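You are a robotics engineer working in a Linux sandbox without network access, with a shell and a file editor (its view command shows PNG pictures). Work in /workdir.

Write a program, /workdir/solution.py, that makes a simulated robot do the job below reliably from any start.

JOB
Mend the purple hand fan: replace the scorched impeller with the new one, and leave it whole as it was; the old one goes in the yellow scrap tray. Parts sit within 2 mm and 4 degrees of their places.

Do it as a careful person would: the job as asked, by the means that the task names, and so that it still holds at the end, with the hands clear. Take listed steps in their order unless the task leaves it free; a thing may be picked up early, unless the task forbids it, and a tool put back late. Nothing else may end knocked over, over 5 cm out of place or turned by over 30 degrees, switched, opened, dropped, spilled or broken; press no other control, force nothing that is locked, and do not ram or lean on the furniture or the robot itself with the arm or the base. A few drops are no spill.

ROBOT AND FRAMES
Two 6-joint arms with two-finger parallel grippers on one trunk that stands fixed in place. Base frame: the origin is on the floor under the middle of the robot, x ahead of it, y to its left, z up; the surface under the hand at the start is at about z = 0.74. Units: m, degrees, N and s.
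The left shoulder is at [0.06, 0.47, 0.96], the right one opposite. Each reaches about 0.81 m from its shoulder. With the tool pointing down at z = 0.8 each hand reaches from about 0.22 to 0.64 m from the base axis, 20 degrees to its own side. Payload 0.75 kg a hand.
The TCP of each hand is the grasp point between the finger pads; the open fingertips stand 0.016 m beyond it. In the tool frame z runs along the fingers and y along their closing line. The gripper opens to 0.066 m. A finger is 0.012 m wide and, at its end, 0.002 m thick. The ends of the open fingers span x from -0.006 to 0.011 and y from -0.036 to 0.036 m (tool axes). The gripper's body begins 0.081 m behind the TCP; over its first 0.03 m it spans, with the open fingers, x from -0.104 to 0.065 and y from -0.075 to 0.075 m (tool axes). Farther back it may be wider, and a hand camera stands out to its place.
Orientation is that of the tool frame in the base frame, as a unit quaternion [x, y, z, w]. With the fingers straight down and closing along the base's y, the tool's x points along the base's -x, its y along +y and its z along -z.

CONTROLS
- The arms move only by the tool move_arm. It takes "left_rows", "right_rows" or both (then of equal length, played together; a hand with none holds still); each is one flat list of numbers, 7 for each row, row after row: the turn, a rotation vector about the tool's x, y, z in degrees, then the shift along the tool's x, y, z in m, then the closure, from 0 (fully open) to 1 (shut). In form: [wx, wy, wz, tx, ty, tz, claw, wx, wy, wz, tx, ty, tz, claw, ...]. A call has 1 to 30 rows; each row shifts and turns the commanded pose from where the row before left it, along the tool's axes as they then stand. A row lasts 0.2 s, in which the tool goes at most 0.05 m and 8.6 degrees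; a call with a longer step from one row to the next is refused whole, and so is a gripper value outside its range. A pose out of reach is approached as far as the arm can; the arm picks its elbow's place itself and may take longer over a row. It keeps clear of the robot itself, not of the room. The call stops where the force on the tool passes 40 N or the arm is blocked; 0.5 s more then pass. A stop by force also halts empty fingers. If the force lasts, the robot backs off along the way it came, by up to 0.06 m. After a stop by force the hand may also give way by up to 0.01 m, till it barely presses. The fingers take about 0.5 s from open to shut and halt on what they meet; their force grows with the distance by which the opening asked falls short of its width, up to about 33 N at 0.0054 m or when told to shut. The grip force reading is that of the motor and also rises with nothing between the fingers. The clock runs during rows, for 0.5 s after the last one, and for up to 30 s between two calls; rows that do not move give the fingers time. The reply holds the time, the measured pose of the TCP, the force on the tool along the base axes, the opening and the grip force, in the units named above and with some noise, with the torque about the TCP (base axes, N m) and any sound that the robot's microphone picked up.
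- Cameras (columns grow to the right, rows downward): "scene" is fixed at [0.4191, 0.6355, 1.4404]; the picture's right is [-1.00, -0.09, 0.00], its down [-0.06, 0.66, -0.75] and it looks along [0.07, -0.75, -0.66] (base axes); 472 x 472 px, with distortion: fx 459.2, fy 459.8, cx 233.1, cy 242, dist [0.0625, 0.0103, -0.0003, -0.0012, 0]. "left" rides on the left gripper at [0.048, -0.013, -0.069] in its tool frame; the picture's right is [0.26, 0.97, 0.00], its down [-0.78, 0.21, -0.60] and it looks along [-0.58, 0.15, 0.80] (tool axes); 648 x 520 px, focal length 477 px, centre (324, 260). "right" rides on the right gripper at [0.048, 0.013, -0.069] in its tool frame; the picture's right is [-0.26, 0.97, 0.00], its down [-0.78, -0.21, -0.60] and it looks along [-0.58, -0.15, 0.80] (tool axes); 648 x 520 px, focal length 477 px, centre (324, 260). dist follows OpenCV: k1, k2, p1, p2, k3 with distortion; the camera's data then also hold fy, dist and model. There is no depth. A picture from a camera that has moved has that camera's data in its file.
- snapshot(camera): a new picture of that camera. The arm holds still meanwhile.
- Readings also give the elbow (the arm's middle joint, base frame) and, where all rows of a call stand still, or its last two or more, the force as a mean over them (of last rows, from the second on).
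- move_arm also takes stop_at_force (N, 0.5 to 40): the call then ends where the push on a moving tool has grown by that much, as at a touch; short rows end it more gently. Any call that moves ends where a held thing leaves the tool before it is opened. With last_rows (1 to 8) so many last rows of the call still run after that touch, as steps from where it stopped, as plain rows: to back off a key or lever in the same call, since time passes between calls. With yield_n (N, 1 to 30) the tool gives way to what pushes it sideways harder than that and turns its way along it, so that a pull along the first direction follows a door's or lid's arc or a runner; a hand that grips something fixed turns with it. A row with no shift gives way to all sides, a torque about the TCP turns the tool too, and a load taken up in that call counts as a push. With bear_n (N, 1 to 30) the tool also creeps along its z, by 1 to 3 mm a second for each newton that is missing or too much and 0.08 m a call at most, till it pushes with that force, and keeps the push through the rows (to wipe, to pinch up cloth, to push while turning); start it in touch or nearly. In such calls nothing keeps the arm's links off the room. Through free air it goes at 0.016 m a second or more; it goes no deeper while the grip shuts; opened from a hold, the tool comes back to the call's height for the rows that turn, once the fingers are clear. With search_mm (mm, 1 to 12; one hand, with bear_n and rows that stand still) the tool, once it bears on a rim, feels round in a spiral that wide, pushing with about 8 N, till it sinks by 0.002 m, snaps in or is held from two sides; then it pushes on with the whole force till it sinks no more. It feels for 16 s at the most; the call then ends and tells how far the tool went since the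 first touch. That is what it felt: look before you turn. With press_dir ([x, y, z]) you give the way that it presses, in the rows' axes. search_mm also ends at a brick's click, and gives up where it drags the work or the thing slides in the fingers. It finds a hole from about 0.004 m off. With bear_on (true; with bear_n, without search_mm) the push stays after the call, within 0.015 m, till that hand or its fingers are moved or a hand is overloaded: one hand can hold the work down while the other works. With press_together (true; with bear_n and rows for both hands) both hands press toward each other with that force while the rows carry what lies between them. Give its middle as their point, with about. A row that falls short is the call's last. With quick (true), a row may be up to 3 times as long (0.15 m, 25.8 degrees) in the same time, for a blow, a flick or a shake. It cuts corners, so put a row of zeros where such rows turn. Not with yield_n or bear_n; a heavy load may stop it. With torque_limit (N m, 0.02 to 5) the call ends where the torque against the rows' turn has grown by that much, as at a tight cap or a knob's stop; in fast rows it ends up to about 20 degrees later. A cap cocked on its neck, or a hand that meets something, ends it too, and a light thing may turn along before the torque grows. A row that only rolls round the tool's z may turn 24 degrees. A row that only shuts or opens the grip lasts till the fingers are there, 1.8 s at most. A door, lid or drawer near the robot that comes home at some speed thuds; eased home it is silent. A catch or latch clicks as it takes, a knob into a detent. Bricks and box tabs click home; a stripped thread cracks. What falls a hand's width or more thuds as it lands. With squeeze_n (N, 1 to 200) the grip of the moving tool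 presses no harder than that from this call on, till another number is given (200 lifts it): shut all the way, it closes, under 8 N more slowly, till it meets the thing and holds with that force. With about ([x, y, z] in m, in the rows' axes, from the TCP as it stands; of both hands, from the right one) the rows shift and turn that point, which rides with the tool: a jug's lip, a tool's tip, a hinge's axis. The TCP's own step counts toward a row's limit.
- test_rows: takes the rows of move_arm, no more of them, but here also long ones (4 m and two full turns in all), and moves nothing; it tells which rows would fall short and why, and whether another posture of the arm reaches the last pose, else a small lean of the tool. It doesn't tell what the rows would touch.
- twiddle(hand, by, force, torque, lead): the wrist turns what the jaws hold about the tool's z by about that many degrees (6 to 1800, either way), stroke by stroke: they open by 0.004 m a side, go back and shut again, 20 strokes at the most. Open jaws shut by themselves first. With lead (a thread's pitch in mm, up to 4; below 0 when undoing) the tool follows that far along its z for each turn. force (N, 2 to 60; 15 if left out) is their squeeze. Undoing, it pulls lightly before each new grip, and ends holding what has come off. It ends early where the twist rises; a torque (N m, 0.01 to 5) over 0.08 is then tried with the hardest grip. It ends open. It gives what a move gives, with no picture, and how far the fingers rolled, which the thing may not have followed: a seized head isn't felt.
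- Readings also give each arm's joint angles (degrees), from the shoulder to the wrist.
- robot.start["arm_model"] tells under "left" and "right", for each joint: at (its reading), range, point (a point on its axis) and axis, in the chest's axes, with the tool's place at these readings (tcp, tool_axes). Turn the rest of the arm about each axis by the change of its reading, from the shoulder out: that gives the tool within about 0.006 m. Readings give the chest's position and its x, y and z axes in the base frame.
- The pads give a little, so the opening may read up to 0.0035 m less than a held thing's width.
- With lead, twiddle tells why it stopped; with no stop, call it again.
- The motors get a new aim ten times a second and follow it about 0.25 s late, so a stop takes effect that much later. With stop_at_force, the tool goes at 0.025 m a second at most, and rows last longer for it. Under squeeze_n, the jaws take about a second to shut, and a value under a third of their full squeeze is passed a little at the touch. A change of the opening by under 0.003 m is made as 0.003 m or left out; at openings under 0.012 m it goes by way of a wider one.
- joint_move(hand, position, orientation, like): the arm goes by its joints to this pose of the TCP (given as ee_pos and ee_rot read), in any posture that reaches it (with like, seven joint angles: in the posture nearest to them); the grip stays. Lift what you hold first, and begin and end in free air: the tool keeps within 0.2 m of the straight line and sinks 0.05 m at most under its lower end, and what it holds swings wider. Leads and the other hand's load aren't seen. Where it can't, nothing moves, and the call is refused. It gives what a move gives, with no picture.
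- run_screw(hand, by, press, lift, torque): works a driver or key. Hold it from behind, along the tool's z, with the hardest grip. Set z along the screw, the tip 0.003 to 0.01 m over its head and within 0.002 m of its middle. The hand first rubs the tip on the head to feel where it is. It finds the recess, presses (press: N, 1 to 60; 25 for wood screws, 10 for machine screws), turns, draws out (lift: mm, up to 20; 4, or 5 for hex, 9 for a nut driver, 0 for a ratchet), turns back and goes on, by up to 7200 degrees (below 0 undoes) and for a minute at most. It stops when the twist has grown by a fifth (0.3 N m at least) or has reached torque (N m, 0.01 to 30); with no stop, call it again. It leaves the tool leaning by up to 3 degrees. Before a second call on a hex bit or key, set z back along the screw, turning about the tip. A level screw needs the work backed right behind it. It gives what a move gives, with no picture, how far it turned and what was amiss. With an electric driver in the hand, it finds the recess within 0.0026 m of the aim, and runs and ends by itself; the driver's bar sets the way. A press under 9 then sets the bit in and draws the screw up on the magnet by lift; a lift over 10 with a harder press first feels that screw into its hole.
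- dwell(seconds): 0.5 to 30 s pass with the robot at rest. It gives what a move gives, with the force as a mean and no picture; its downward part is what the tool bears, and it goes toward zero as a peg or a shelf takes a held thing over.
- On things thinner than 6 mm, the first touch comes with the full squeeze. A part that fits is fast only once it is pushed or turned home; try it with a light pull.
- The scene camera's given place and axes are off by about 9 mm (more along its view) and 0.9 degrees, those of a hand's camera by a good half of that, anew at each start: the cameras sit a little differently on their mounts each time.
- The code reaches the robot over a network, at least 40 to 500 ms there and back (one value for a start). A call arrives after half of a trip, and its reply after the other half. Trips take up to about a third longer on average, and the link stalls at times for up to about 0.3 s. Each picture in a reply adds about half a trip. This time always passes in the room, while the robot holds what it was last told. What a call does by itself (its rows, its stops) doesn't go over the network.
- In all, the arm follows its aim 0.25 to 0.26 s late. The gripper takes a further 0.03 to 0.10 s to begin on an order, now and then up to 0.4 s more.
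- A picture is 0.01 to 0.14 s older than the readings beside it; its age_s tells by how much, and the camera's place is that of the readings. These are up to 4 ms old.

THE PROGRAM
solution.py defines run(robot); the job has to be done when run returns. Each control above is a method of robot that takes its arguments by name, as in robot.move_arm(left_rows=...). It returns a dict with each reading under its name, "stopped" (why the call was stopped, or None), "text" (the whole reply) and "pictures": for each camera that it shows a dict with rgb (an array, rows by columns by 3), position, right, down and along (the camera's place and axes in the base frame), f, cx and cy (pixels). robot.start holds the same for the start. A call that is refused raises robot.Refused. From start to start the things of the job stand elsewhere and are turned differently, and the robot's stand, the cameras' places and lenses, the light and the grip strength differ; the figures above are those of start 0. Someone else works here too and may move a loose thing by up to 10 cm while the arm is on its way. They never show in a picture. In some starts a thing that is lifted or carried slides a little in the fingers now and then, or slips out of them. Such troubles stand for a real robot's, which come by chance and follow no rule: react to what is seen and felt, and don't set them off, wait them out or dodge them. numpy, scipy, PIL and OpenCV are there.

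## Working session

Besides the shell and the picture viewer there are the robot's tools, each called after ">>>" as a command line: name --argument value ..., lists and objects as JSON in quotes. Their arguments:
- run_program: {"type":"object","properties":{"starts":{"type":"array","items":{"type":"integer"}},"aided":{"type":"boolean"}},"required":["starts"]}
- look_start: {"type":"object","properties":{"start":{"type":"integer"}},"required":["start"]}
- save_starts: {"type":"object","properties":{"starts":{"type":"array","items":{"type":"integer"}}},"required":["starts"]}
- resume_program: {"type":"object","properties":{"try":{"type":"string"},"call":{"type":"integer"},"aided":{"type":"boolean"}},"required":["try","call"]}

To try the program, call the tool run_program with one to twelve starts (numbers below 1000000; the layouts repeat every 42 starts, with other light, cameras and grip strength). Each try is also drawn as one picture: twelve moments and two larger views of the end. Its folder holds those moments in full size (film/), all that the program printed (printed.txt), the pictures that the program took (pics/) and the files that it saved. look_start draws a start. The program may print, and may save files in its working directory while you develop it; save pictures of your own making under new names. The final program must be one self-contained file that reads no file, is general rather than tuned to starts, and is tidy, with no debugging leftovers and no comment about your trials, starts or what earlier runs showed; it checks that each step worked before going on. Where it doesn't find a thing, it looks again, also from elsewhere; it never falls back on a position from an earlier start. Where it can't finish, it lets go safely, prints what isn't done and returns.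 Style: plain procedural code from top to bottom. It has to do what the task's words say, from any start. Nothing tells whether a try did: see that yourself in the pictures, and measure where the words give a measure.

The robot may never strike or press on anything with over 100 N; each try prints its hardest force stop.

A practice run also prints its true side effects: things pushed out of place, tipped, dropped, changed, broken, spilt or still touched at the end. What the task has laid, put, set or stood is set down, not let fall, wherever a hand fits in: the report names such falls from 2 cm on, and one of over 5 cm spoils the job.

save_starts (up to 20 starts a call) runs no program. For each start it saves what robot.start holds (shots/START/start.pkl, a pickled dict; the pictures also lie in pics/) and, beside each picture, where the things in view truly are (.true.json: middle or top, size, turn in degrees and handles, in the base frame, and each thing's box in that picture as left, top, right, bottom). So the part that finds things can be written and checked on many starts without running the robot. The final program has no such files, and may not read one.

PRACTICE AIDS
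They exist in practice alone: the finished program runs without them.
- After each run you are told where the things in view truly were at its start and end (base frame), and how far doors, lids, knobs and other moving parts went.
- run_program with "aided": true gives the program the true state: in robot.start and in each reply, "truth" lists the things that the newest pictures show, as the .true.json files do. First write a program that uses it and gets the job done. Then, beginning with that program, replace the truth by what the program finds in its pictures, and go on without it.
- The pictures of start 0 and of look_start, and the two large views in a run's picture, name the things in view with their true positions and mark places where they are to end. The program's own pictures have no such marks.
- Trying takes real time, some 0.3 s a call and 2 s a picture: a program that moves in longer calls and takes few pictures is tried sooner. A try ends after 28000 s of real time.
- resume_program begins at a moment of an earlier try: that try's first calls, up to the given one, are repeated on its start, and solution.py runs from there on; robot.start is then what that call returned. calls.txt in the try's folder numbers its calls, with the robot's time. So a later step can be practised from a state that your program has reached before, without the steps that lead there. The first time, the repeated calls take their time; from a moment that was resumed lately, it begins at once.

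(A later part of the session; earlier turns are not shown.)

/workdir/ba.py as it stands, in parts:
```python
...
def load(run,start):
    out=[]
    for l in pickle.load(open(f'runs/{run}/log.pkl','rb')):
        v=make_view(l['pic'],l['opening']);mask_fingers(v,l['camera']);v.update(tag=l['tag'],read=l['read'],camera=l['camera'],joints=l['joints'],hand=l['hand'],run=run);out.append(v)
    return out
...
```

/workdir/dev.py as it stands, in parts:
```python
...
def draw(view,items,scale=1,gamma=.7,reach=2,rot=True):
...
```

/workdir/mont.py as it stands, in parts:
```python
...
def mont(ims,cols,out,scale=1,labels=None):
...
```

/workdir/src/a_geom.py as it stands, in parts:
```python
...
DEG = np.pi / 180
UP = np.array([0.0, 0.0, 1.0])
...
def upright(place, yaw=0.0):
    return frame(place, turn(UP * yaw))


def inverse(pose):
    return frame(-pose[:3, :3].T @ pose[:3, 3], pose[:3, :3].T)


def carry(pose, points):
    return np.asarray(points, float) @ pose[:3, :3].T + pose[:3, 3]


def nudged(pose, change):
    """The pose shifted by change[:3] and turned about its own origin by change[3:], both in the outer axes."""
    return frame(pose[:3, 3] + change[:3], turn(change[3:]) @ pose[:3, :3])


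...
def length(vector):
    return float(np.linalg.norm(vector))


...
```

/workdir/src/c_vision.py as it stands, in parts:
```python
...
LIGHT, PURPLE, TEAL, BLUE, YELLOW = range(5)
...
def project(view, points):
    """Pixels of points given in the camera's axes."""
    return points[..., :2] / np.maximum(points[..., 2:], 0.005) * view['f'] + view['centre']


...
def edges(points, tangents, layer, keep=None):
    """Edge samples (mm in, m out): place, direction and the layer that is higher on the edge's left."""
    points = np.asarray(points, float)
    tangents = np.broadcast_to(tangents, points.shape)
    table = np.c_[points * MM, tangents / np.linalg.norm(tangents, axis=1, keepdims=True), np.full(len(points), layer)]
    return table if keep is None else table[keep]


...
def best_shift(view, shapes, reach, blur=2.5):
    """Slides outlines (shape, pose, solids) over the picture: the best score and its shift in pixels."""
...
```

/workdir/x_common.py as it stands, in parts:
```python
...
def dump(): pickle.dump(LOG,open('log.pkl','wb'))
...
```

```bash
cd /workdir; cat ba.py; cat x_common.py; cat x1.py; cat dev.py; cat pr.sh; cat mont.py
```

```text
from dev import *
P=dict(c_in=28,c_inz=27,c_hub=7.2,c_out=30.6,c_outz=26.3,c_band=17,c_bandr=31,c_spoke=.75,c_footz=0,c_footr=31,c_r1=14.,c_r1o=15.5,c_r2=21,c_r2o=22.4,
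 p_x=40,p_y1=41,p_y0=-152,p_tx=11.5,p_ty=63,p_z=6,p_tz=4,p_ring=32.5,p_ringz=14,
 b_out=30.4,b_outz=42,b_in=29,b_inz=42,b_sh=25,b_shz=39,b_sp=19.5,b_spz=42,b_r=31,h_x=18,h_z=46,h_end=-145,h_bx=18,h_bz=24,
 d_out=23.6,d_outz=25.3,d_in=19.3,d_inz=25.3,d_inf=19.6,d_infz=25.6,d_r=24,d_fl=26,d_flz=3,d_fl2=26,d_lug=27.3,d_lw=5,d_lz=4,d_l0=0,d_ang=30.)
try: P.update(pickle.load(open('P.pkl','rb')))
except: pass
def cupS(P,seated):
  def f(eye):
    found=[ring(P['c_in'],P['c_inz'],LIGHT,36,-1),ring(P['c_hub'],27,LIGHT,16,1,eye,-1),ring(P['c_out'],P['c_outz'],BLUE,40,1,eye,-1),
           ring(P['c_bandr'],P['c_band'],PURPLE,48,-1,eye,1,0.5),flanks(31,1,16,PURPLE,5,eye)]
    for r,s in(('c_r1',-1),('c_r1o',1),('c_r2',-1),('c_r2o',1)): found.append(ring(P[r],27,LIGHT,12,s,eye,-s,.1))
    for k in range(12):
        spin=turn(UP*k*30*DEG)
        for sense in(1,-1):
            if sense*(eye@spin[:,1])<2:
                found.append(edges(np.array([[r,P['c_spoke']*sense,27] for r in(10,12,18,25)])@spin.T,-sense*spin[:,0],LIGHT))
    if not seated: found.append(ring(P['c_footr'],P['c_footz'],PURPLE,48,1,eye,1,.5))
    return np.vstack(found)
  return f
def plateS(P):
  def f(eye):
    x,y1,y0,tx,ty=[P[k] for k in('p_x','p_y1','p_y0','p_tx','p_ty')]
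    corners=[(x,y0),(x,y1),(tx,y1),(tx,ty),(-tx,ty),(-tx,y1),(-x,y1),(-x,y0),(-tx,y0),(-tx,y0-ty+y1),(tx,y0-ty+y1),(tx,y0)];found=[]
    for a,b,n in zip(corners,corners[1:]+corners[:1],(32,5,4,5,4,5,32,5,4,5,4,5)):
        a,b=np.array(a,float),np.array(b,float)
        facing=(eye[:2]-a)@[b[1]-a[1],a[0]-b[0]]>0
        z=0 if facing else P['p_tz'] if max(a[1],b[1])>50 or min(a[1],b[1])<-160 else P['p_z']
        found.append(line([*b,z],[*a,z],LIGHT,n))
    found.append(ring(P['p_ring'],P['p_ringz'],PURPLE,40,1,eye,1,.6))
    return np.vstack(found)
  return f
def bodyS(P,state):
  def f(eye):
    found=[flanks(P['b_r'],18,38,PURPLE,6,eye)]
    if state!='cup': found+=[ring(P['b_out'],P['b_outz'],PURPLE,56,1,eye,-1,0),ring(P['b_in'],P['b_inz'],PURPLE,56,-1,eye,1,.1)]
    if state=='open': found+=[ring(P['b_sh'],P['b_shz'],LIGHT,48,1,eye,-1,-.2),ring(P['b_sp'],P['b_spz'],LIGHT,36,-1,eye,1,.2)]
    for s in(1,-1):
        x,z=(P['h_bx'],P['h_bz']) if s*eye[0]>40 else (P['h_x'],P['h_z'])
        if not 12<s*eye[0]<=40: found.append(line(*[[s*x,-138,z],[s*x,-48,z]][::s],PURPLE,16))
    if eye[1]>-130: found.append(line([-13,P['h_end'],P['h_z']],[13,P['h_end'],P['h_z']],PURPLE,5))
    return np.vstack(found)
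  return f
def ductS(P):
  def f(eye):
    found=[ring(P['d_out'],P['d_outz'],TEAL,48,1,eye,-1,.1),ring(P['d_in'],P['d_inz'],TEAL,40,-1,eye,1,.1),ring(P['d_inf'],P['d_infz'],TEAL,40,-1,eye,-1,.3),flanks(P['d_r'],12,23,TEAL,5,eye)]
    fl=np.vstack([ring(P['d_fl'],0,TEAL,60,1,eye,1,.35),ring(P['d_fl2'],P['d_flz'],TEAL,60,1,eye,-1,-.2)])
    ang=np.round(np.degrees(np.arctan2(fl[:,1],fl[:,0])),3)
    fl=fl[(np.abs(wrapped(ang-30,120))>15)&~hidden_by(fl[:,:3],eye*MM,[(np.eye(4),24.3,3,26)])];found.append(fl)
    for k in range(3):
        spin=turn(UP*(k*120+P['d_ang'])*DEG);e=eye@spin;r,w=P['d_lug'],P['d_lw']
        if e[0]>r+10:
            found.append(line(spin@[r,-w,P['d_l0']],spin@[r,w,P['d_l0']],TEAL,6))
            for s in(1,-1):
                if s*e[1]<w: found.append(line(*[spin@[r,s*w,0],spin@[r,s*w,1.5]][::s],TEAL,2))
    return np.vstack(found)
  return f
def items(P,v,x):
    T=inverse(nudged(v['cam'],x[:6]));B=T@upright([x[6],x[7],0],x[8]);st=v['state'];out=[]
    part=lambda z:B@nudged(frame([0,0,z]),x[9:15])
    handle=(B@frame([0,-.092,0]),(18,53),23,46);head=(B,30,5,41);ring_=(T,37,0,13)
    if st=='cup':
        s=[(B,30.3,40,68)];out=[(cupS(P,True),B@frame([0,0,.042]),())]
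    elif st=='duct':
        s=[(part(.039),23.6,0,25.5),(part(.039),25.8,0,3)];out=[(ductS(P),part(.039),())]
    elif st=='open': s=[(B,18.5,44,58)]
    elif st=='heldcup': return [(cupS(P,False),T,())]
    elif st=='heldduct': return [(ductS(P),T,())]
    return out+[(bodyS(P,st),B,s+[(B,27.5,5,33)]),(plateS(P),T,s+[handle,head])]
SP=np.r_[POSE_STEP*[20,20,20,6,6,6],.7*MM,.7*MM,.5*DEG,POSE_STEP*[.4,.4,.05,.05,.05,1]]
def load(run,start):
    out=[]
    for l in pickle.load(open(f'runs/{run}/log.pkl','rb')):
        v=make_view(l['pic'],l['opening']);mask_fingers(v,l['camera']);v.update(tag=l['tag'],read=l['read'],camera=l['camera'],joints=l['joints'],hand=l['hand'],run=run);out.append(v)
    return out
def start_views():
    V=[]
    for v in load('006_start2',2)[:10]+load('009_start2',2):
        st={'whole':'cup','hold':'cup','around':'cup','duct':'duct','imp':'open','cupheld':'heldcup','ductheld':'heldduct','ductgrip':'duct'}.get(v['tag'])
        if st is None: continue
        v['state']=st;tool=nudged(v['read'],POSE_STEP*[0,-1,-2,3.2,-2.2,-4]*(v['hand']=='left'));v['cam']=frame([-.405,-.095,-.74])@tool@v['camera']
        if st.startswith('held'):
            v['cam']=frame(-carry(tool,[.0031,0,.016])+UP*(.008 if st=='heldcup' else .01))@tool@v['camera']
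        V.append(v)
    class R:pass
    r=R();r.start=pickle.load(open(f'shots/0/start.pkl','rb'));a=make_arm(r,'left');calibrate_camera(a,[r.start['pictures']['left']])
    log=pickle.load(open('runs/004_start0/log.pkl','rb'))
    for i in(1,2,3,4,6,7,8):
        take_readings(a,log[i][0]);v=view_of(a,log[i][1]['pictures']['left']);v.update(state='cup',tag='old',cam=frame([-.455,-.095,-.74])@nudged(a['read'],POSE_STEP*[0,0,1,2,-.7,1])@a['camera']);V.append(v)
    for v in V:
        sc,sh=best_shift(v,items(P,v,np.zeros(15)),60);v['cam']=v['cam']@swung(v,sh)
        v['x']=fit(lambda x:[(v,*i) for i in items(P,v,x)],SP,None,(10,8,6,4,3))['x']
    return V
def bundle(V,P,keys,items,SP,reaches,prior=2.):
  for reach in reaches:
    H=np.eye(len(keys))/prior**2*.3;g=np.zeros(len(keys));store=[];allr=[]
    for v in V:
        x=v['x'];its=items(P,v,x);rec=[]
        for shape,pose,sol in its:
            eye=inverse(pose)[:3,3]/MM;full=shape(eye);t,u,n=outline(v,shape,pose,sol)
            idx=np.array([np.abs(full-r).sum(1).argmin() for r in t],int)
            o,c=nearest_steps(v,t[:,6].astype(int),u,n,reach) if len(t) else (np.zeros(0),)*2
            rec.append((eye,idx,u+n*o[:,None],n,c,len(full)))
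        def res(P,x):
            out=[]
            for (shape,pose,_),(eye,idx,tg,n,c,N) in zip(items(P,v,x),rec):
                f=shape(eye)
                out.append(((project(v,carry(pose,f[idx,:3]))-tg)*n).sum(1) if len(f)==N else np.full(len(idx),np.nan))
            return np.concatenate(out)
        r=res(P,x);c=np.concatenate([q[4] for q in rec]);w=c/(1+(r/(.4*reach))**2)**2/.5**2;allr.append(r[c>.5])
        Jx=np.array([(res(P,x+1e-3*s)-r)/1e-3 for s in np.diag(SP)]).T
        Jp=np.nan_to_num(np.array([(res({**P,k:P[k]+1e-3},x)-r)/1e-3 for k in keys]).T)
        A=np.linalg.inv(Jx.T@(Jx*w[:,None])+np.eye(len(x)));Bm=Jx.T@(Jp*w[:,None]);gx=Jx.T@(w*r)+x/SP
        H+=Jp.T@(Jp*w[:,None])-Bm.T@A@Bm;g+=Jp.T@(w*r)-Bm.T@A@gx;store.append((A,Bm,gx))
    dp=-np.linalg.solve(H,g)
    for k,d in zip(keys,dp):P[k]=float(P[k]+d)
    for v,(A,Bm,gx) in zip(V,store): v['x']=v['x']-A@(gx+Bm@dp)*SP
    r=np.abs(np.concatenate(allr));print(reach,'median',np.median(r).round(3),'in',(r<1).mean().round(3))
  print({k:(round(P[k],2),round(float(s),2)) for k,s in zip(keys,np.sqrt(np.diag(np.linalg.inv(H))))})
if __name__=='__main__':
    V=start_views()
    bundle(V,P,list(P),items,SP,(8,6,5,4,3,3,2,2,2))
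    pickle.dump(P,open('P.pkl','wb'));pickle.dump([(v['tag'],v['cam'],v['x']) for v in V],open('X.pkl','wb'))
    T=lambda t,k=0:[v for v in V if v['tag']==t][k]
    mont([draw(v,items(P,v,v['x'])) for v in(T('whole',4),T('cupheld'),T('duct',3),T('ductheld'),T('imp',5),T('imp',7))],3,'v/a.png')

import pickle
np.set_printoptions(precision=2,suppress=True,linewidth=170)
LOG=[]
def shot(arm,tag):
    pic=arm['robot'].snapshot(camera=arm['hand'])
    LOG.append(dict(tag=tag,pic=pic['pictures'][arm['hand']],read=arm['read'],joints=arm['joints'],opening=arm['opening'],camera=arm['camera'],hand=arm['hand'],truth=pic.get('truth')))
    return view_of(arm,pic['pictures'][arm['hand']])
def go(arm,goal,stride=0.04,**k): return follow(arm,between(arm['read'],goal,stride),**k)
def say(arm,tag,goal=None):
    r=arm['reply'];h=arm['hand']
    print(tag,'t',r['clock'],'miss',None if goal is None else difference(arm['read'],goal)/POSE_STEP,'F',arm['force'],'w',arm['opening'],r[h+'_grasp_force'],r['stopped'],[l for l in r['text'].split('\n') if ':' not in l or 'sound' in l or 'hear' in l])
def tru(view_or_none,name):
    for t in (LOG[-1]['truth'] or []):
        if t['name']==name and 'centre' in t: return t
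def dump(): pickle.dump(LOG,open('log.pkl','wb'))
def fan_fit(arm,v,fan,bias,cup=True):
    cam=bias@v['read']@arm['camera']
    sol=lambda c:[(inverse(c)@fan,30.5,0,68 if cup else 42),(inverse(c)@fan@frame([0,-.092,0]),(19,54),0,46)]
    items=lambda c:[(lambda e:cup_shape(e,True),inverse(c)@raised(fan,.042),())]*cup+[(plate_shape,inverse(c)@fan,sol(c))]
    sc,sh=best_shift(v,items(cam),70);cam=cam@swung(v,sh)
    f=fit(lambda x:[(v,*it) for it in items(nudged(cam,x))],POSE_STEP*[10,10,10,4,4,4])
    tool=nudged(cam,f['x'])@inverse(arm['camera'])
    print('fan fit',round(sc,2),difference(tool,v['read'])/POSE_STEP,np.array(f['share']))
    return tool@inverse(v['read'])
def cup_fit(arm,v,fan,bias):
    cam=bias@v['read']@arm['camera']
    items=lambda c:[(lambda e:cup_shape(e,True),inverse(c)@raised(fan,.042),())]
    f=fit(lambda x:[(v,*it) for it in items(nudged(cam,x))],POSE_STEP*[10,10,10,4,4,4])
    tool=nudged(cam,f['x'])@inverse(arm['camera'])
    print('cup fit',difference(tool,v['read'])/POSE_STEP,np.array(f['share']))
    return tool@inverse(v['read'])
tip=frame([-.0031,0,-.016])
def tour(L,c,tag,bias,z=0):
    for p,hd,ln in (([-20,20,110],-45,10),([0,-10,95],-10,-10),([-45,-10,100],20,10),([-60,20,75],-20,25),([-20,50,80],-80,20),([10,0,90],-100,-5),([0,0,85],-45,20)):
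        go(L,inverse(bias)@tool_pose(c+np.array(p)*MM+UP*z,hd*DEG,ln*DEG)@tip);shot(L,tag)
def run(robot):
  try:
    L=make_arm(robot,'left');R=make_arm(robot,'right')
    fan=frame([.405,.095,.74]);c=fan[:3,3]
    go(R,tool_pose([.3,-.3,1.0]))
    go(L,tool_pose([.33,.1,.95]))
    shot(L,'cal');print(calibrate_camera(L,[robot.start['pictures']['left'],LOG[-1]['pic']]))
    shot(R,'cal');print(calibrate_camera(R,[robot.start['pictures']['right'],LOG[-1]['pic']]))
    LOG.clear()
    bias=np.eye(4)
    at=lambda z,p=c:tool_pose(np.r_[p[:2],.74+z*MM],-45*DEG,15*DEG)@tip
    g=at(110);go(L,g);bias=fan_fit(L,shot(L,'whole'),fan,bias)
    hold=lambda z:tool_pose(c+np.array([0,-85,z])*MM,80*DEG,30*DEG,90*DEG)@tip
    go(R,frame([-.03,-.05,0])@hold(120));shot(R,'hold')
    set_opening(R,0)
    go(R,hold(60),0.02);say(R,'go',hold(60));settle(R,hold(60),1.5*MM)
    go(R,hold(46),0.004);say(R,'go',hold(46))
    d=R['aim'][:3,:3].T@-UP
    send(R,[R['aim']]*10,bear_n=12,bear_on=True,press_dir=[float(v) for v in d]);say(R,'press',hold(46));print(R['joints']/DEG)
    for z in(80,78):
        g=inverse(bias)@at(z);go(L,g,0.03);settle(L,g);say(L,'settled',g);v=shot(L,'whole');bias=fan_fit(L,v,fan,bias);bias=cup_fit(L,v,fan,bias)
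    g=inverse(bias)@at(50);go(L,g,0.004);say(L,'down',g);settle(L,g);say(L,'down',g);cup_fit(L,shot(L,'around'),fan,bias)
    set_opening(L,0,squeeze_n=20);say(L,'shut',g);cup_fit(L,shot(L,'gripped'),fan,bias)
    g=L['read']
    for k in range(1,8):
        follow(L,[raised(g,(k-.5)*.004),raised(g,k*.004)]);say(L,'up %d'%k,g);print(L['reply']['right_force'],L['reply']['right_ee_pos'])
        if L['read'][2,3]>g[2,3]+.003:break
    go(L,raised(g,.045),.004);say(L,'up',g)
    shot(L,'lift');print(tru(0,'rear cup'),tru(0,'air duct'))
    p=np.array([.30,.17]);go(L,inverse(bias)@at(95,p));go(L,inverse(bias)@at(20,p),.02);shot(L,'cupheld')
    for z in(14,10,6,3):
        g=inverse(bias)@at(z,p);go(L,g,.002);say(L,'set',g)
    set_opening(L,OPEN);say(L,'open',g);go(L,raised(L['read'],.04),.005);shot(L,'cupfree');print(tru(0,'rear cup'))
    go(L,raised(L['read'],.07))
    print('aim',difference(R['aim'],R['read'])/POSE_STEP);R['aim']=R['read'];go(R,raised(R['read'],.06),.02);say(R,'up',hold(46));go(R,tool_pose([.3,-.3,1.0]));set_opening(R,OPEN);say(R,'park',tool_pose([.3,-.3,1.0]))
    tour(L,c,'duct',bias);print(tru(0,'air duct'),tru(0,'rejected hand fan'))
    g=inverse(bias)@at(76);go(L,g);settle(L,g);shot(L,'duct')
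    g=inverse(bias)@at(49);go(L,g,.004);settle(L,g);set_opening(L,0,squeeze_n=12);say(L,'shut',g);shot(L,'ductgrip')
    go(L,raised(L['read'],.01),.002);say(L,'up',g);shot(L,'ductlift');go(L,raised(L['read'],.03),.003);shot(L,'ductlift');print(tru(0,'air duct'),tru(0,'rejected hand fan'),tru(0,'scorched impeller'))
    p=np.array([.49,.18]);go(L,inverse(bias)@at(95,p));go(L,inverse(bias)@at(22,p),.02);shot(L,'ductheld')
    for z in(14,10,6):
        g=inverse(bias)@at(z,p);go(L,g,.002);say(L,'set',g)
    set_opening(L,OPEN);say(L,'open',g);go(L,raised(L['read'],.04),.005);shot(L,'ductfree');print(tru(0,'air duct'))
    go(L,raised(L['read'],.07))
    tour(L,c,'imp',bias,-.01)
    g=inverse(bias)@at(70);go(L,g);set_opening(L,.05);settle(L,g);shot(L,'imp')
    g=inverse(bias)@at(46);go(L,g,.004);settle(L,g);set_opening(L,0,squeeze_n=12);say(L,'shut',g);shot(L,'impgrip')
    for k in range(3):
        go(L,raised(L['read'],.006),.002);say(L,'up',g);shot(L,'implift');print(tru(0,'rejected hand fan'),tru(0,'scorched impeller'))
  finally: dump()
import glob,pickle,sys
for f in sorted(glob.glob('/workdir/src/[a-y]_*.py')): exec(compile(open(f).read(),f,'exec'))
from mont import mont
np.set_printoptions(precision=2,suppress=True,linewidth=170)
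def draw(view,items,scale=1,gamma=.7,reach=2,rot=True):
    im=(255*(view['rgb'][...,::-1]/255)**gamma).astype('u1').copy()
    im=cv2.resize(im,None,fx=scale,fy=scale,interpolation=cv2.INTER_CUBIC)
    for shape,pose,solids in items:
        t,u,n=outline(view,shape,pose,solids)
        if not len(t): continue
        o,c=nearest_steps(view,t[:,6].astype(int),u,n,reach)
        for p,nn,oo,cc in zip(u,n,o,c):
            q=(p+.5)*scale-.5
            col=(0,255,0) if abs(oo)<1 and cc>.2 else (0,0,255)
            cv2.circle(im,(int(q[0]*16),int(q[1]*16)),16,col,-1,cv2.LINE_AA,4)
    return cv2.rotate(im,cv2.ROTATE_180) if rot else im
sed -E "s/'size': \[[^]]*\], //g; s/'name': //g; s/'(centre|yaw|tilt|foot_top_z)': //g; s/None \[\]$//" "$1"/printed.txt | cut -c1-230
import sys,cv2,numpy as np
def mont(ims,cols,out,scale=1,labels=None):
    h=max(i.shape[0] for i in ims);w=max(i.shape[1] for i in ims)
    rows=(len(ims)+cols-1)//cols
    M=np.zeros((rows*h,cols*w,3),np.uint8)
    for k,i in enumerate(ims):
        i=i.copy()
        if labels: cv2.putText(i,str(labels[k]),(5,20),0,0.7,(0,0,255),2)
        M[k//cols*h:k//cols*h+i.shape[0],k%cols*w:k%cols*w+i.shape[1]]=i
    if scale!=1: M=cv2.resize(M,None,fx=scale,fy=scale,interpolation=cv2.INTER_AREA if scale<1 else cv2.INTER_CUBIC)
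    cv2.imwrite(out,M)
```

View /workdir/start0/pics/000_scene.png

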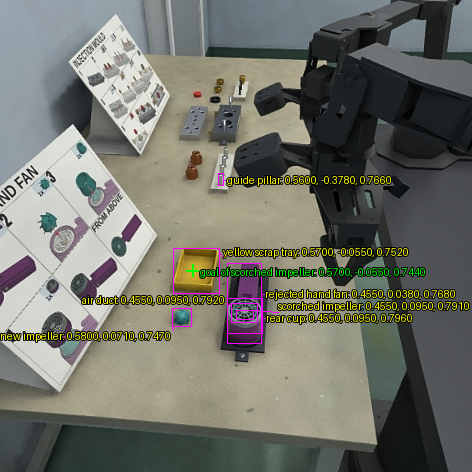

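```bash
cd /workdir; cat runs/009_start2/printed.txt | tail -30 | cut -c1-400; ls shots/0/pics; cat shots/0/pics/000_scene.true.json; nproc; free -g
cat > t7.py <<'E'
from dev import *
L=pickle.load(open('runs/009_start2/log.pkl','rb'))
ims=[cv2.rotate(l['pic']['rgb'][...,::-1].copy(),cv2.ROTATE_180) for l in L if l['tag'].startswith('imp')]
mont(ims[:12],4,'v/a.png',.75)
E
python3 t7.py
```

```text
cup fit [-0.75 -1.41 -2.63  3.32 -2.03 -4.4 ] [0.78]
up 1 t 36.9 miss [ 0.6  -0.6   5.4  -0.33 -0.24  0.  ] F [ 3.3 -2.8 -3.3] w 0.0592 18.3 None ['heard: pop']
[-5.2, -8.0, 13.0] [0.4084, 0.0078, 0.8008]
up t 39.7 miss [-0.1   0.4  45.7   0.19 -0.19 -0.07] F [ 0.9  0.4 -3.4] w 0.0592 17.7 None []
{'name': 'rear cup', 'centre': [0.406, 0.097, 0.841], 'size': [0.062, 0.062, 0.027], 'yaw': -89.0, 'tilt': 0, 'foot_top_z': [0.827, 0.855]} {'name': 'air duct', 'centre': [0.405, 0.096, 0.792], 'size': [0.052, 0.052, 0.026], 'yaw': -90.0, 'tilt': 0, 'foot_top_z': [0.779, 0.805]}
set t 45.1 miss [0.31 0.62 0.12 0.28 0.11 0.2 ] F [-1.7  3.3  2.2] w 0.0592 18.4 None []
set t 46.5 miss [ 0.96 -1.36  1.71 -0.14 -0.36  0.18] F [1.2 1.2 2.8] w 0.0592 17.8 None []
set t 48.0 miss [-0.59 -0.63  0.4  -0.27 -0.07  0.13] F [-0.8 -0.6  7. ] w 0.0592 17.8 None []
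set t 49.2 miss [ 0.62 -0.76  3.09 -0.07 -0.29 -0.19] F [-5.   5.6 12.2] w 0.0592 18.1 None []
open t 50.4 miss [-0.78  0.94 -1.61  0.22  0.45 -0.36] F [-2.5  1.6  2.9] w 0.066 0.1 None []
{'name': 'rear cup', 'centre': [0.29, 0.159, 0.754], 'size': [0.062, 0.062, 0.027], 'yaw': -91.0, 'tilt': 0, 'foot_top_z': [0.74, 0.767]}
aim [-2.47 -1.93 -3.26 -1.04  0.39  0.19]
up t 56.2 miss [-1.86  2.62 42.64  0.05  0.3   0.45] F [-0.1 -0.2 -4.4] w 0.0 22.0 None []
park t 60.2 miss [-0.7   0.3  -7.6  -0.11 -0.34  0.23] F [4.6 3.2 0.7] w 0.066 0.1 None []
{'name': 'air duct', 'centre': [0.405, 0.095, 0.792], 'size': [0.052, 0.052, 0.026], 'yaw': -90.0, 'tilt': 0, 'foot_top_z': [0.779, 0.805]} {'name': 'rejected hand fan', 'centre': [0.405, 0.038, 0.768], 'size': [0.176, 0.062, 0.044], 'yaw': -90.0, 'tilt': 0, 'foot_top_z': [0.746, 0.79]}
shut t 88.8 miss [ 1.19 -0.81  1.77 -0.02 -0.04  0.15] F [ 0.3 -0.6  0.1] w 0.047 9.8 None []
up t 91.1 miss [ 4.29 -4.21 15.97 -0.93 -0.81  0.23] F [ 3.9 -4.  -3.1] w 0.047 9.9 None []
{'name': 'air duct', 'centre': [0.408, 0.091, 0.838], 'size': [0.052, 0.052, 0.026], 'yaw': -89.0, 'tilt': 1, 'foot_top_z': [0.824, 0.851]} {'name': 'rejected hand fan', 'centre': [0.405, 0.037, 0.768], 'size': [0.176, 0.062, 0.044], 'yaw': -90.0, 'tilt': 0, 'foot_top_z': [0.746, 0.79]} {'name': 'scorched impeller', 'centre': [0.405, 0.094, 0.791], 'size': [0.037, 0.037, 0.014], 'yaw': -90.0, 'til
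set t 99.7 miss [ 0.45 -1.52  5.18 -0.28 -0.21 -0.22] F [-2.2  1.3  9.4] w 0.047 9.9 None []
set t 101.5 miss [ 3.   -2.7   8.47 -0.69 -0.9   0.05] F [-3.7  1.9 15.9] w 0.047 10.4 None []
set t 103.8 miss [ 3.75 -3.27  8.16 -0.78 -1.13  0.03] F [-5.9  3.3 19.1] w 0.048 12.9 None []
open t 105.0 miss [ 0.65 -3.97  3.06 -0.34 -0.46 -0.45] F [-3.6  0.2 17.1] w 0.0655 0.1 None []
{'name': 'air duct', 'centre': [0.481, 0.18, 0.753], 'size': [0.052, 0.052, 0.026], 'yaw': -90.0, 'tilt': 0, 'foot_top_z': [0.74, 0.766]}
shut t 143.2 miss [ 0.6   0.56 -0.44  0.09 -0.06  0.2 ] F [ 3.4 -2.8 -0.2] w 0.0355 9.7 None []
up t 145.1 miss [-0.8   1.46  3.06  0.41  0.21  0.45] F [ 3.  -0.8 -5.1] w 0.0355 9.4 None []
{'name': 'rejected hand fan', 'centre': [0.404, 0.038, 0.772], 'size': [0.176, 0.062, 0.044], 'yaw': -90.0, 'tilt': 2, 'foot_top_z': [0.748, 0.796]} {'name': 'scorched impeller', 'centre': [0.403, 0.096, 0.794], 'size': [0.037, 0.037, 0.014], 'yaw': -90.0, 'tilt': 2, 'foot_top_z': [0.786, 0.802]}
up t 147.4 miss [-0.3   0.76 10.66  0.37  0.1   0.46] F [-0.1  0.  -4.2] w 0.0355 11.1 None []
{'name': 'rejected hand fan', 'centre': [0.404, 0.039, 0.775], 'size': [0.176, 0.062, 0.044], 'yaw': -89.0, 'tilt': 5, 'foot_top_z': [0.745, 0.804]} {'name': 'scorched impeller', 'centre': [0.404, 0.095, 0.801], 'size': [0.037, 0.037, 0.014], 'yaw': -90.0, 'tilt': 5, 'foot_top_z': [0.792, 0.811]}
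up t 149.3 miss [ 1.   -0.74 18.16  0.04 -0.16  0.32] F [ 1.5 -1.5 -4.2] w 0.0355 10.7 None []
{'name': 'rejected hand fan', 'centre': [0.404, 0.039, 0.779], 'size': [0.176, 0.062, 0.044], 'yaw': -89.0, 'tilt': 9, 'foot_top_z': [0.744, 0.814]} {'name': 'scorched impeller', 'centre': [0.406, 0.093, 0.809], 'size': [0.037, 0.037, 0.014], 'yaw': -90.0, 'tilt': 9, 'foot_top_z': [0.798, 0.82]}
000_left.json
000_left.png
000_left.true.json
000_right.json
000_right.png
000_right.true.json
000_scene.json
000_scene.png
000_scene.true.json
{"time_s": 0.0, "things": [{"name": "air duct", "centre": [0.455, 0.095, 0.792], "size": [0.052, 0.052, 0.026], "yaw": -90.0, "tilt": 0, "foot_top_z": [0.779, 0.805], "box": [231, 303, 257, 322]}, {"name": "new impeller", "centre": [0.58, 0.071, 0.747], "size": [0.037, 0.037, 0.014], "yaw": -72.0, "tilt": 0, "foot_top_z": [0.74, 0.754], "box": [172, 308, 191, 326]}, {"name": "rear cup", "centre": [0.455, 0.095, 0.796], "size": [0.062, 0.062, 0.027], "yaw": -90.0, "tilt": 0, "foot_top_z": [0.782, 0.809], "box": [227, 298, 262, 333]}, {"name": "scorched impeller", "centre": [0.455, 0.095, 0.791], "size": [0.037, 0.037, 0.014], "yaw": -90.0, "tilt": 0, "foot_top_z": [0.784, 0.798], "box": [236, 310, 253, 319]}, {"name": "yellow scrap tray", "top": [0.57, -0.055, 0.744], "size": [0.102, 0.072], "yaw": -90.0}, {"name": "rejected hand fan", "centre": [0.455, 0.038, 0.768], "size": [0.176, 0.062, 0.044], "yaw": -90.0, "tilt": 0, "foot_top_z": [0.746, 0.79], "box": [227, 263, 261, 343]}, {"name": "yellow scrap tray", "centre": [0.57, -0.055, 0.752], "size": [0.11, 0.08, 0.025], "yaw": -90.0, "tilt": 0, "foot_top_z": [0.74, 0.765], "box": [173, 248, 219, 293]}, {"name": "guide pillar", "centre": [0.56, -0.378, 0.766], "size": [0.012, 0.012, 0.042], "yaw":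 -90.0, "tilt": 0, "foot_top_z": [0.745, 0.787], "box": [218, 173, 223, 185]}]}2
               total        used        free      shared  buff/cache   available
Mem:               3           0           3           0           0           3
Swap:              0           0           0
```

View /workdir/v/a.png

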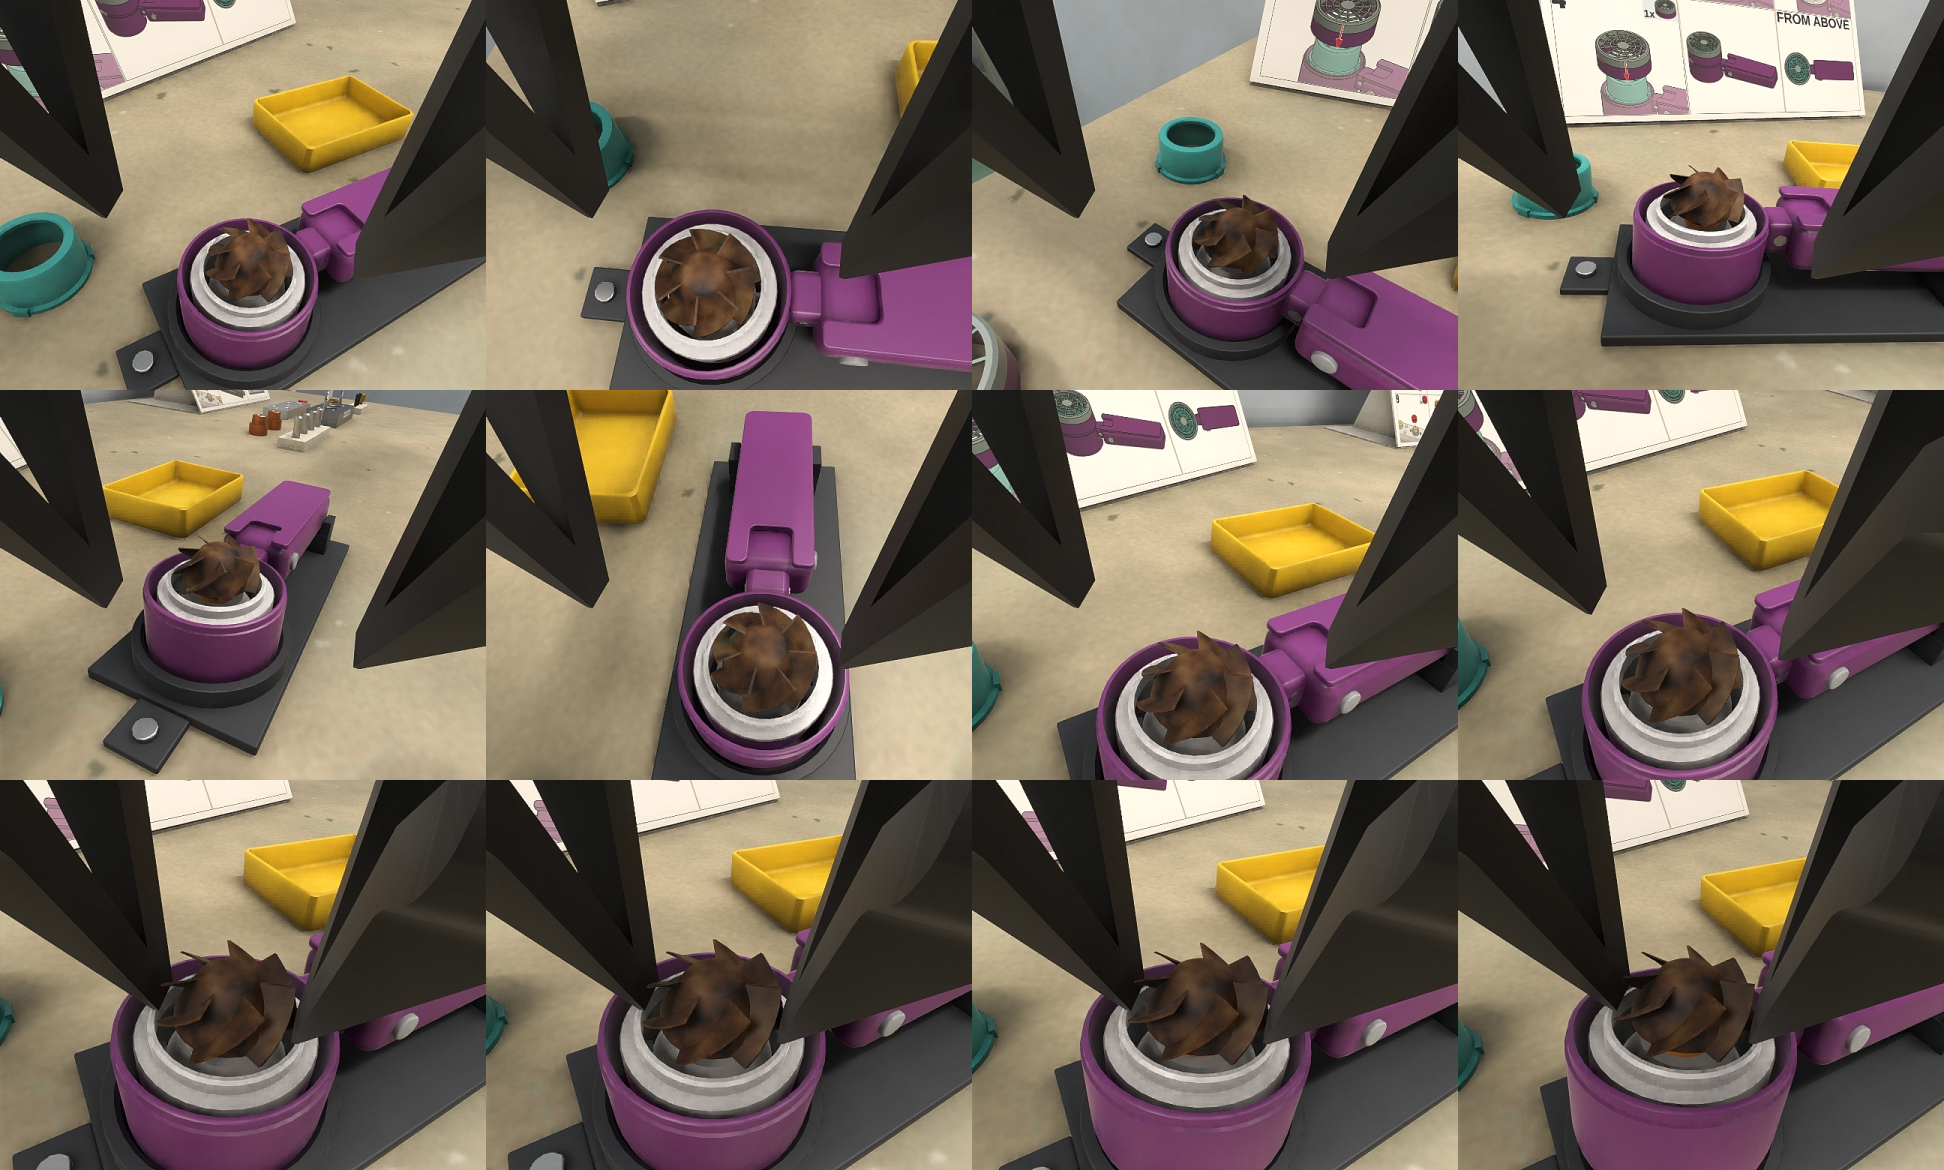

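```bash
cd /workdir; cat > t7.py <<'E'
from dev import *
L=pickle.load(open('runs/009_start2/log.pkl','rb'))
ims=[cv2.rotate(l['pic']['rgb'][...,::-1].copy(),cv2.ROTATE_180) for l in L if l['tag'].startswith('imp')]
g=lambda i:(255*(i/255)**.6).astype('u1')
def crop(i,c,r): return cv2.resize(g(i[c[1]-r:c[1]+r,c[0]-r:c[0]+r]),(600,600),interpolation=cv2.INTER_CUBIC)
out=[crop(ims[1],(295,385),100),crop(ims[5],(378,370),100),crop(ims[3],(325,275),80),crop(ims[11],(310,310),110)]
log=pickle.load(open('runs/004_start0/log.pkl','rb'))
for i in (9,10):
    im=cv2.rotate(log[i][1]['pictures']['left']['rgb'][...,::-1].copy(),cv2.ROTATE_180)
    t=im.astype(float);m=(t[...,0]+t[...,1])/2-t[...,2]>30
    ys,xs=np.nonzero(m[100:]);c=(int(np.median(xs)),int(np.median(ys))+100);print(c)
    im=cv2.copyMakeBorder(im,100,100,100,100,0)
    out.append(crop(im,(c[0]+100,c[1]+100),80))
mont(out,3,'v/a.png')
E
python3 t7.py
```

```text
(333, 435)
(334, 346)
```

View /workdir/v/a.png

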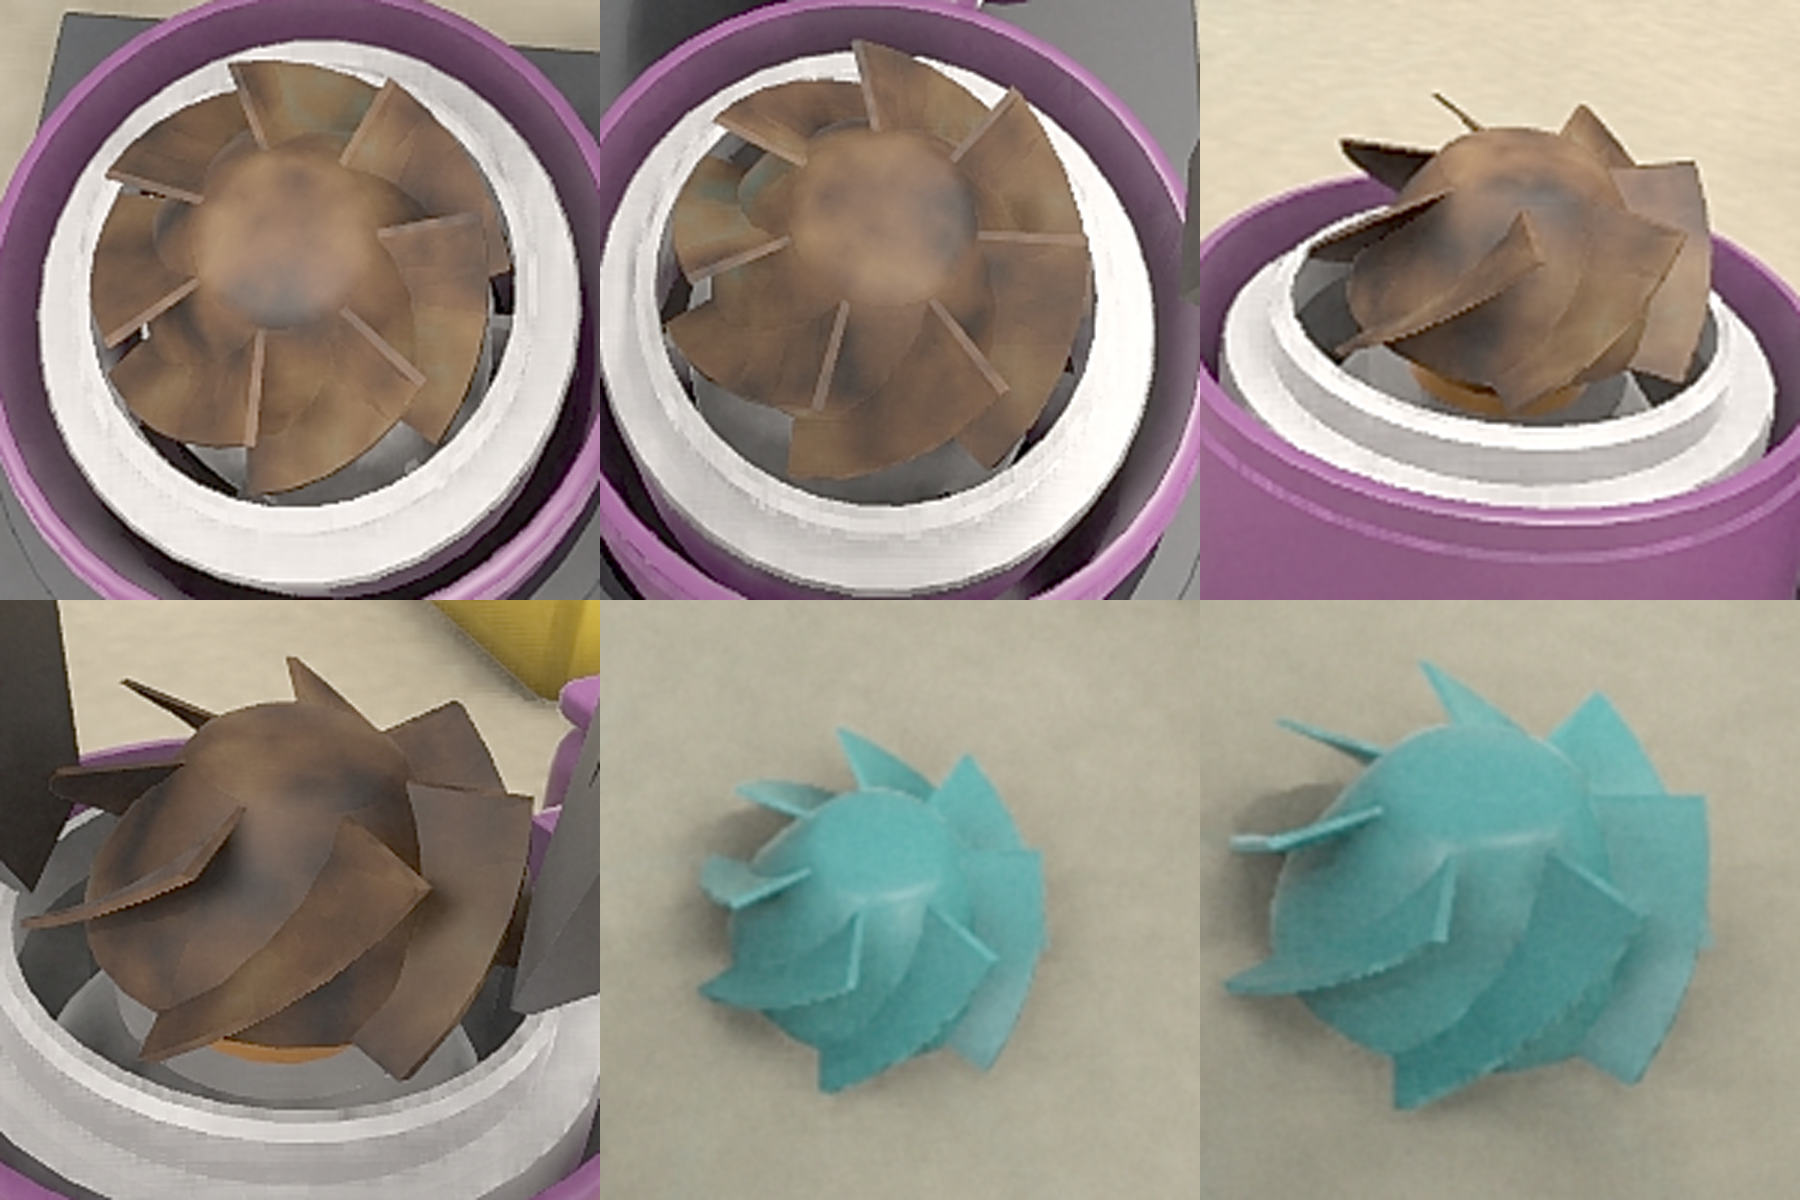

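```bash
cd /workdir; cat > bi.py <<'E'
from ba import *
Q=dict(z0=0.5,z1=13.,ro0=18.5,ro1=16.5,roc=0.,ri0=13.,ri1=7.5,ric=2.,sweep=50.,curve=0.,th=.45,ph=0.,zi1=13.,zi0=.5,skew=0.,skew0=0.)
try: Q.update(pickle.load(open('Q.pkl','rb')))
except: pass
def blades(Q):
    t=np.linspace(0,1,9)[:,None];s=np.linspace(0,1,5)[None]
    r=(Q['ri0']+(Q['ri1']-Q['ri0'])*t+4*Q['ric']*t*(1-t))*(1-s)+(Q['ro0']+(Q['ro1']-Q['ro0'])*t+4*Q['roc']*t*(1-t))*s
    z=(Q['zi0']+(Q['zi1']-Q['zi0'])*t)*(1-s)+(Q['z0']+(Q['z1']-Q['z0'])*t)*s
    a=(Q['ph']-Q['sweep']*(1-t)+4*Q['curve']*t*(1-t)+(1-s)*(Q['skew']*t+Q['skew0']*(1-t)))*DEG
    out=[]
    for k in range(7):
        for f in(-1,1):
            b=a+k*2*np.pi/7+f*Q['th']/r
            out.append(np.dstack([r*np.cos(b),r*np.sin(b),z]))
    return np.array(out)
def impS(Q,layer,sense,cache={}):
  G=blades(Q)
  rim=np.concatenate([G[:,0,1:],G[:,1:,-1],G[:,-1,-2::-1]],1)
  mid=((rim[:,1:]+rim[:,:-1])/2).reshape(-1,3);tan=(rim[:,1:]-rim[:,:-1]).reshape(-1,3)
  a=np.arange(24)*15*DEG
  hub=np.vstack([np.c_[r*np.cos(a),r*np.sin(a),0*a+z] for r,z in((13,0),(12.7,4),(10.5,9),(7.5,12.5),(3,14))])
  def f(eye):
    key=tuple(np.round(eye,6))
    if key not in cache:
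        w=UP*7-eye;d=length(w);w/=d;u=np.cross(w,[.01,.02,1.]);u/=length(u);ax=np.array([u,np.cross(w,u),w])
        def px(p): q=(p-eye)@ax.T;return q[...,:2]/q[...,2:]*d*8+200
        im=np.zeros((400,400),'u1');g=px(G)*16
        cv2.fillConvexPoly(im,cv2.convexHull((px(hub)*16).astype('i4')),1,8,4)
        for q in np.stack([g[:,:-1,0],g[:,:-1,-1],g[:,1:,-1],g[:,1:,0]],2).reshape(-1,4,2): cv2.fillPoly(im,[q.astype('i4')],1,8,4)
        for q in np.concatenate([px(rim[::2]),px(rim[1::2])[:,::-1]],1): cv2.fillPoly(im,[(q*16).astype('i4')],1,8,4)
        p=px(mid);al=px(mid+.01*tan)-p;n=np.c_[al[:,1],-al[:,0]]/np.linalg.norm(al,axis=1,keepdims=True)
        at=lambda k:im[tuple(np.round(p+k*n).astype(int).clip(0,399).T[::-1])].astype(int)
        s=((at(2)&at(4)&(1-at(-2))&(1-at(-6)))-(at(-2)&at(-4)&(1-at(2))&(1-at(6))))
        cache[key]=s
    s=cache[key]
    return edges(mid,tan*(sense*np.where(s==0,1,s))[:,None],layer,s!=0)
  return f
if __name__=='__main__':
    V=[]
    X=pickle.load(open('X.pkl','rb'));Xi=[x for x in X if x[0]=='imp']
    for v,(tag,cam,x) in zip([v for v in load('009_start2',2) if v['tag']=='imp'],Xi):
        v['T']=inverse(nudged(cam,x[:6]))@upright([x[6],x[7],.044],x[8]);V.append(v)
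    pickle.dump([{k:v[k] for k in v if type(k)==str} for v in V],open('Vimp.pkl','wb'))
    best=[]
    for ph in range(0,52,3):
        s=sum(best_shift(v,[(impS({**Q,'ph':ph},LIGHT,-1,{}),v['T'],())],2.5,1.25)[0] for v in V);best.append((s,ph))
    print(sorted(best)[::-1][:4]);Q['ph']=max(best)[1]
    def crop(v,its):
        im=draw(v,its,3,.6,rot=False);c=(project(v,carry(v['T'],[0,0,.007]))*3).astype(int)+400
        im=cv2.copyMakeBorder(im,400,400,400,400,0);return cv2.rotate(im[c[1]-240:c[1]+240,c[0]-240:c[0]+240],cv2.ROTATE_180)
    mont([crop(v,[(impS(Q,LIGHT,-1,{}),v['T'],())]) for v in V],4,'v/a.png')
E
python3 bi.py
```

```text
[(np.float64(2.007925855674799), 24), (np.float64(1.8865618911819197), 21), (np.float64(1.885825230545361), 27), (np.float64(1.8306832820599799), 18)]
```

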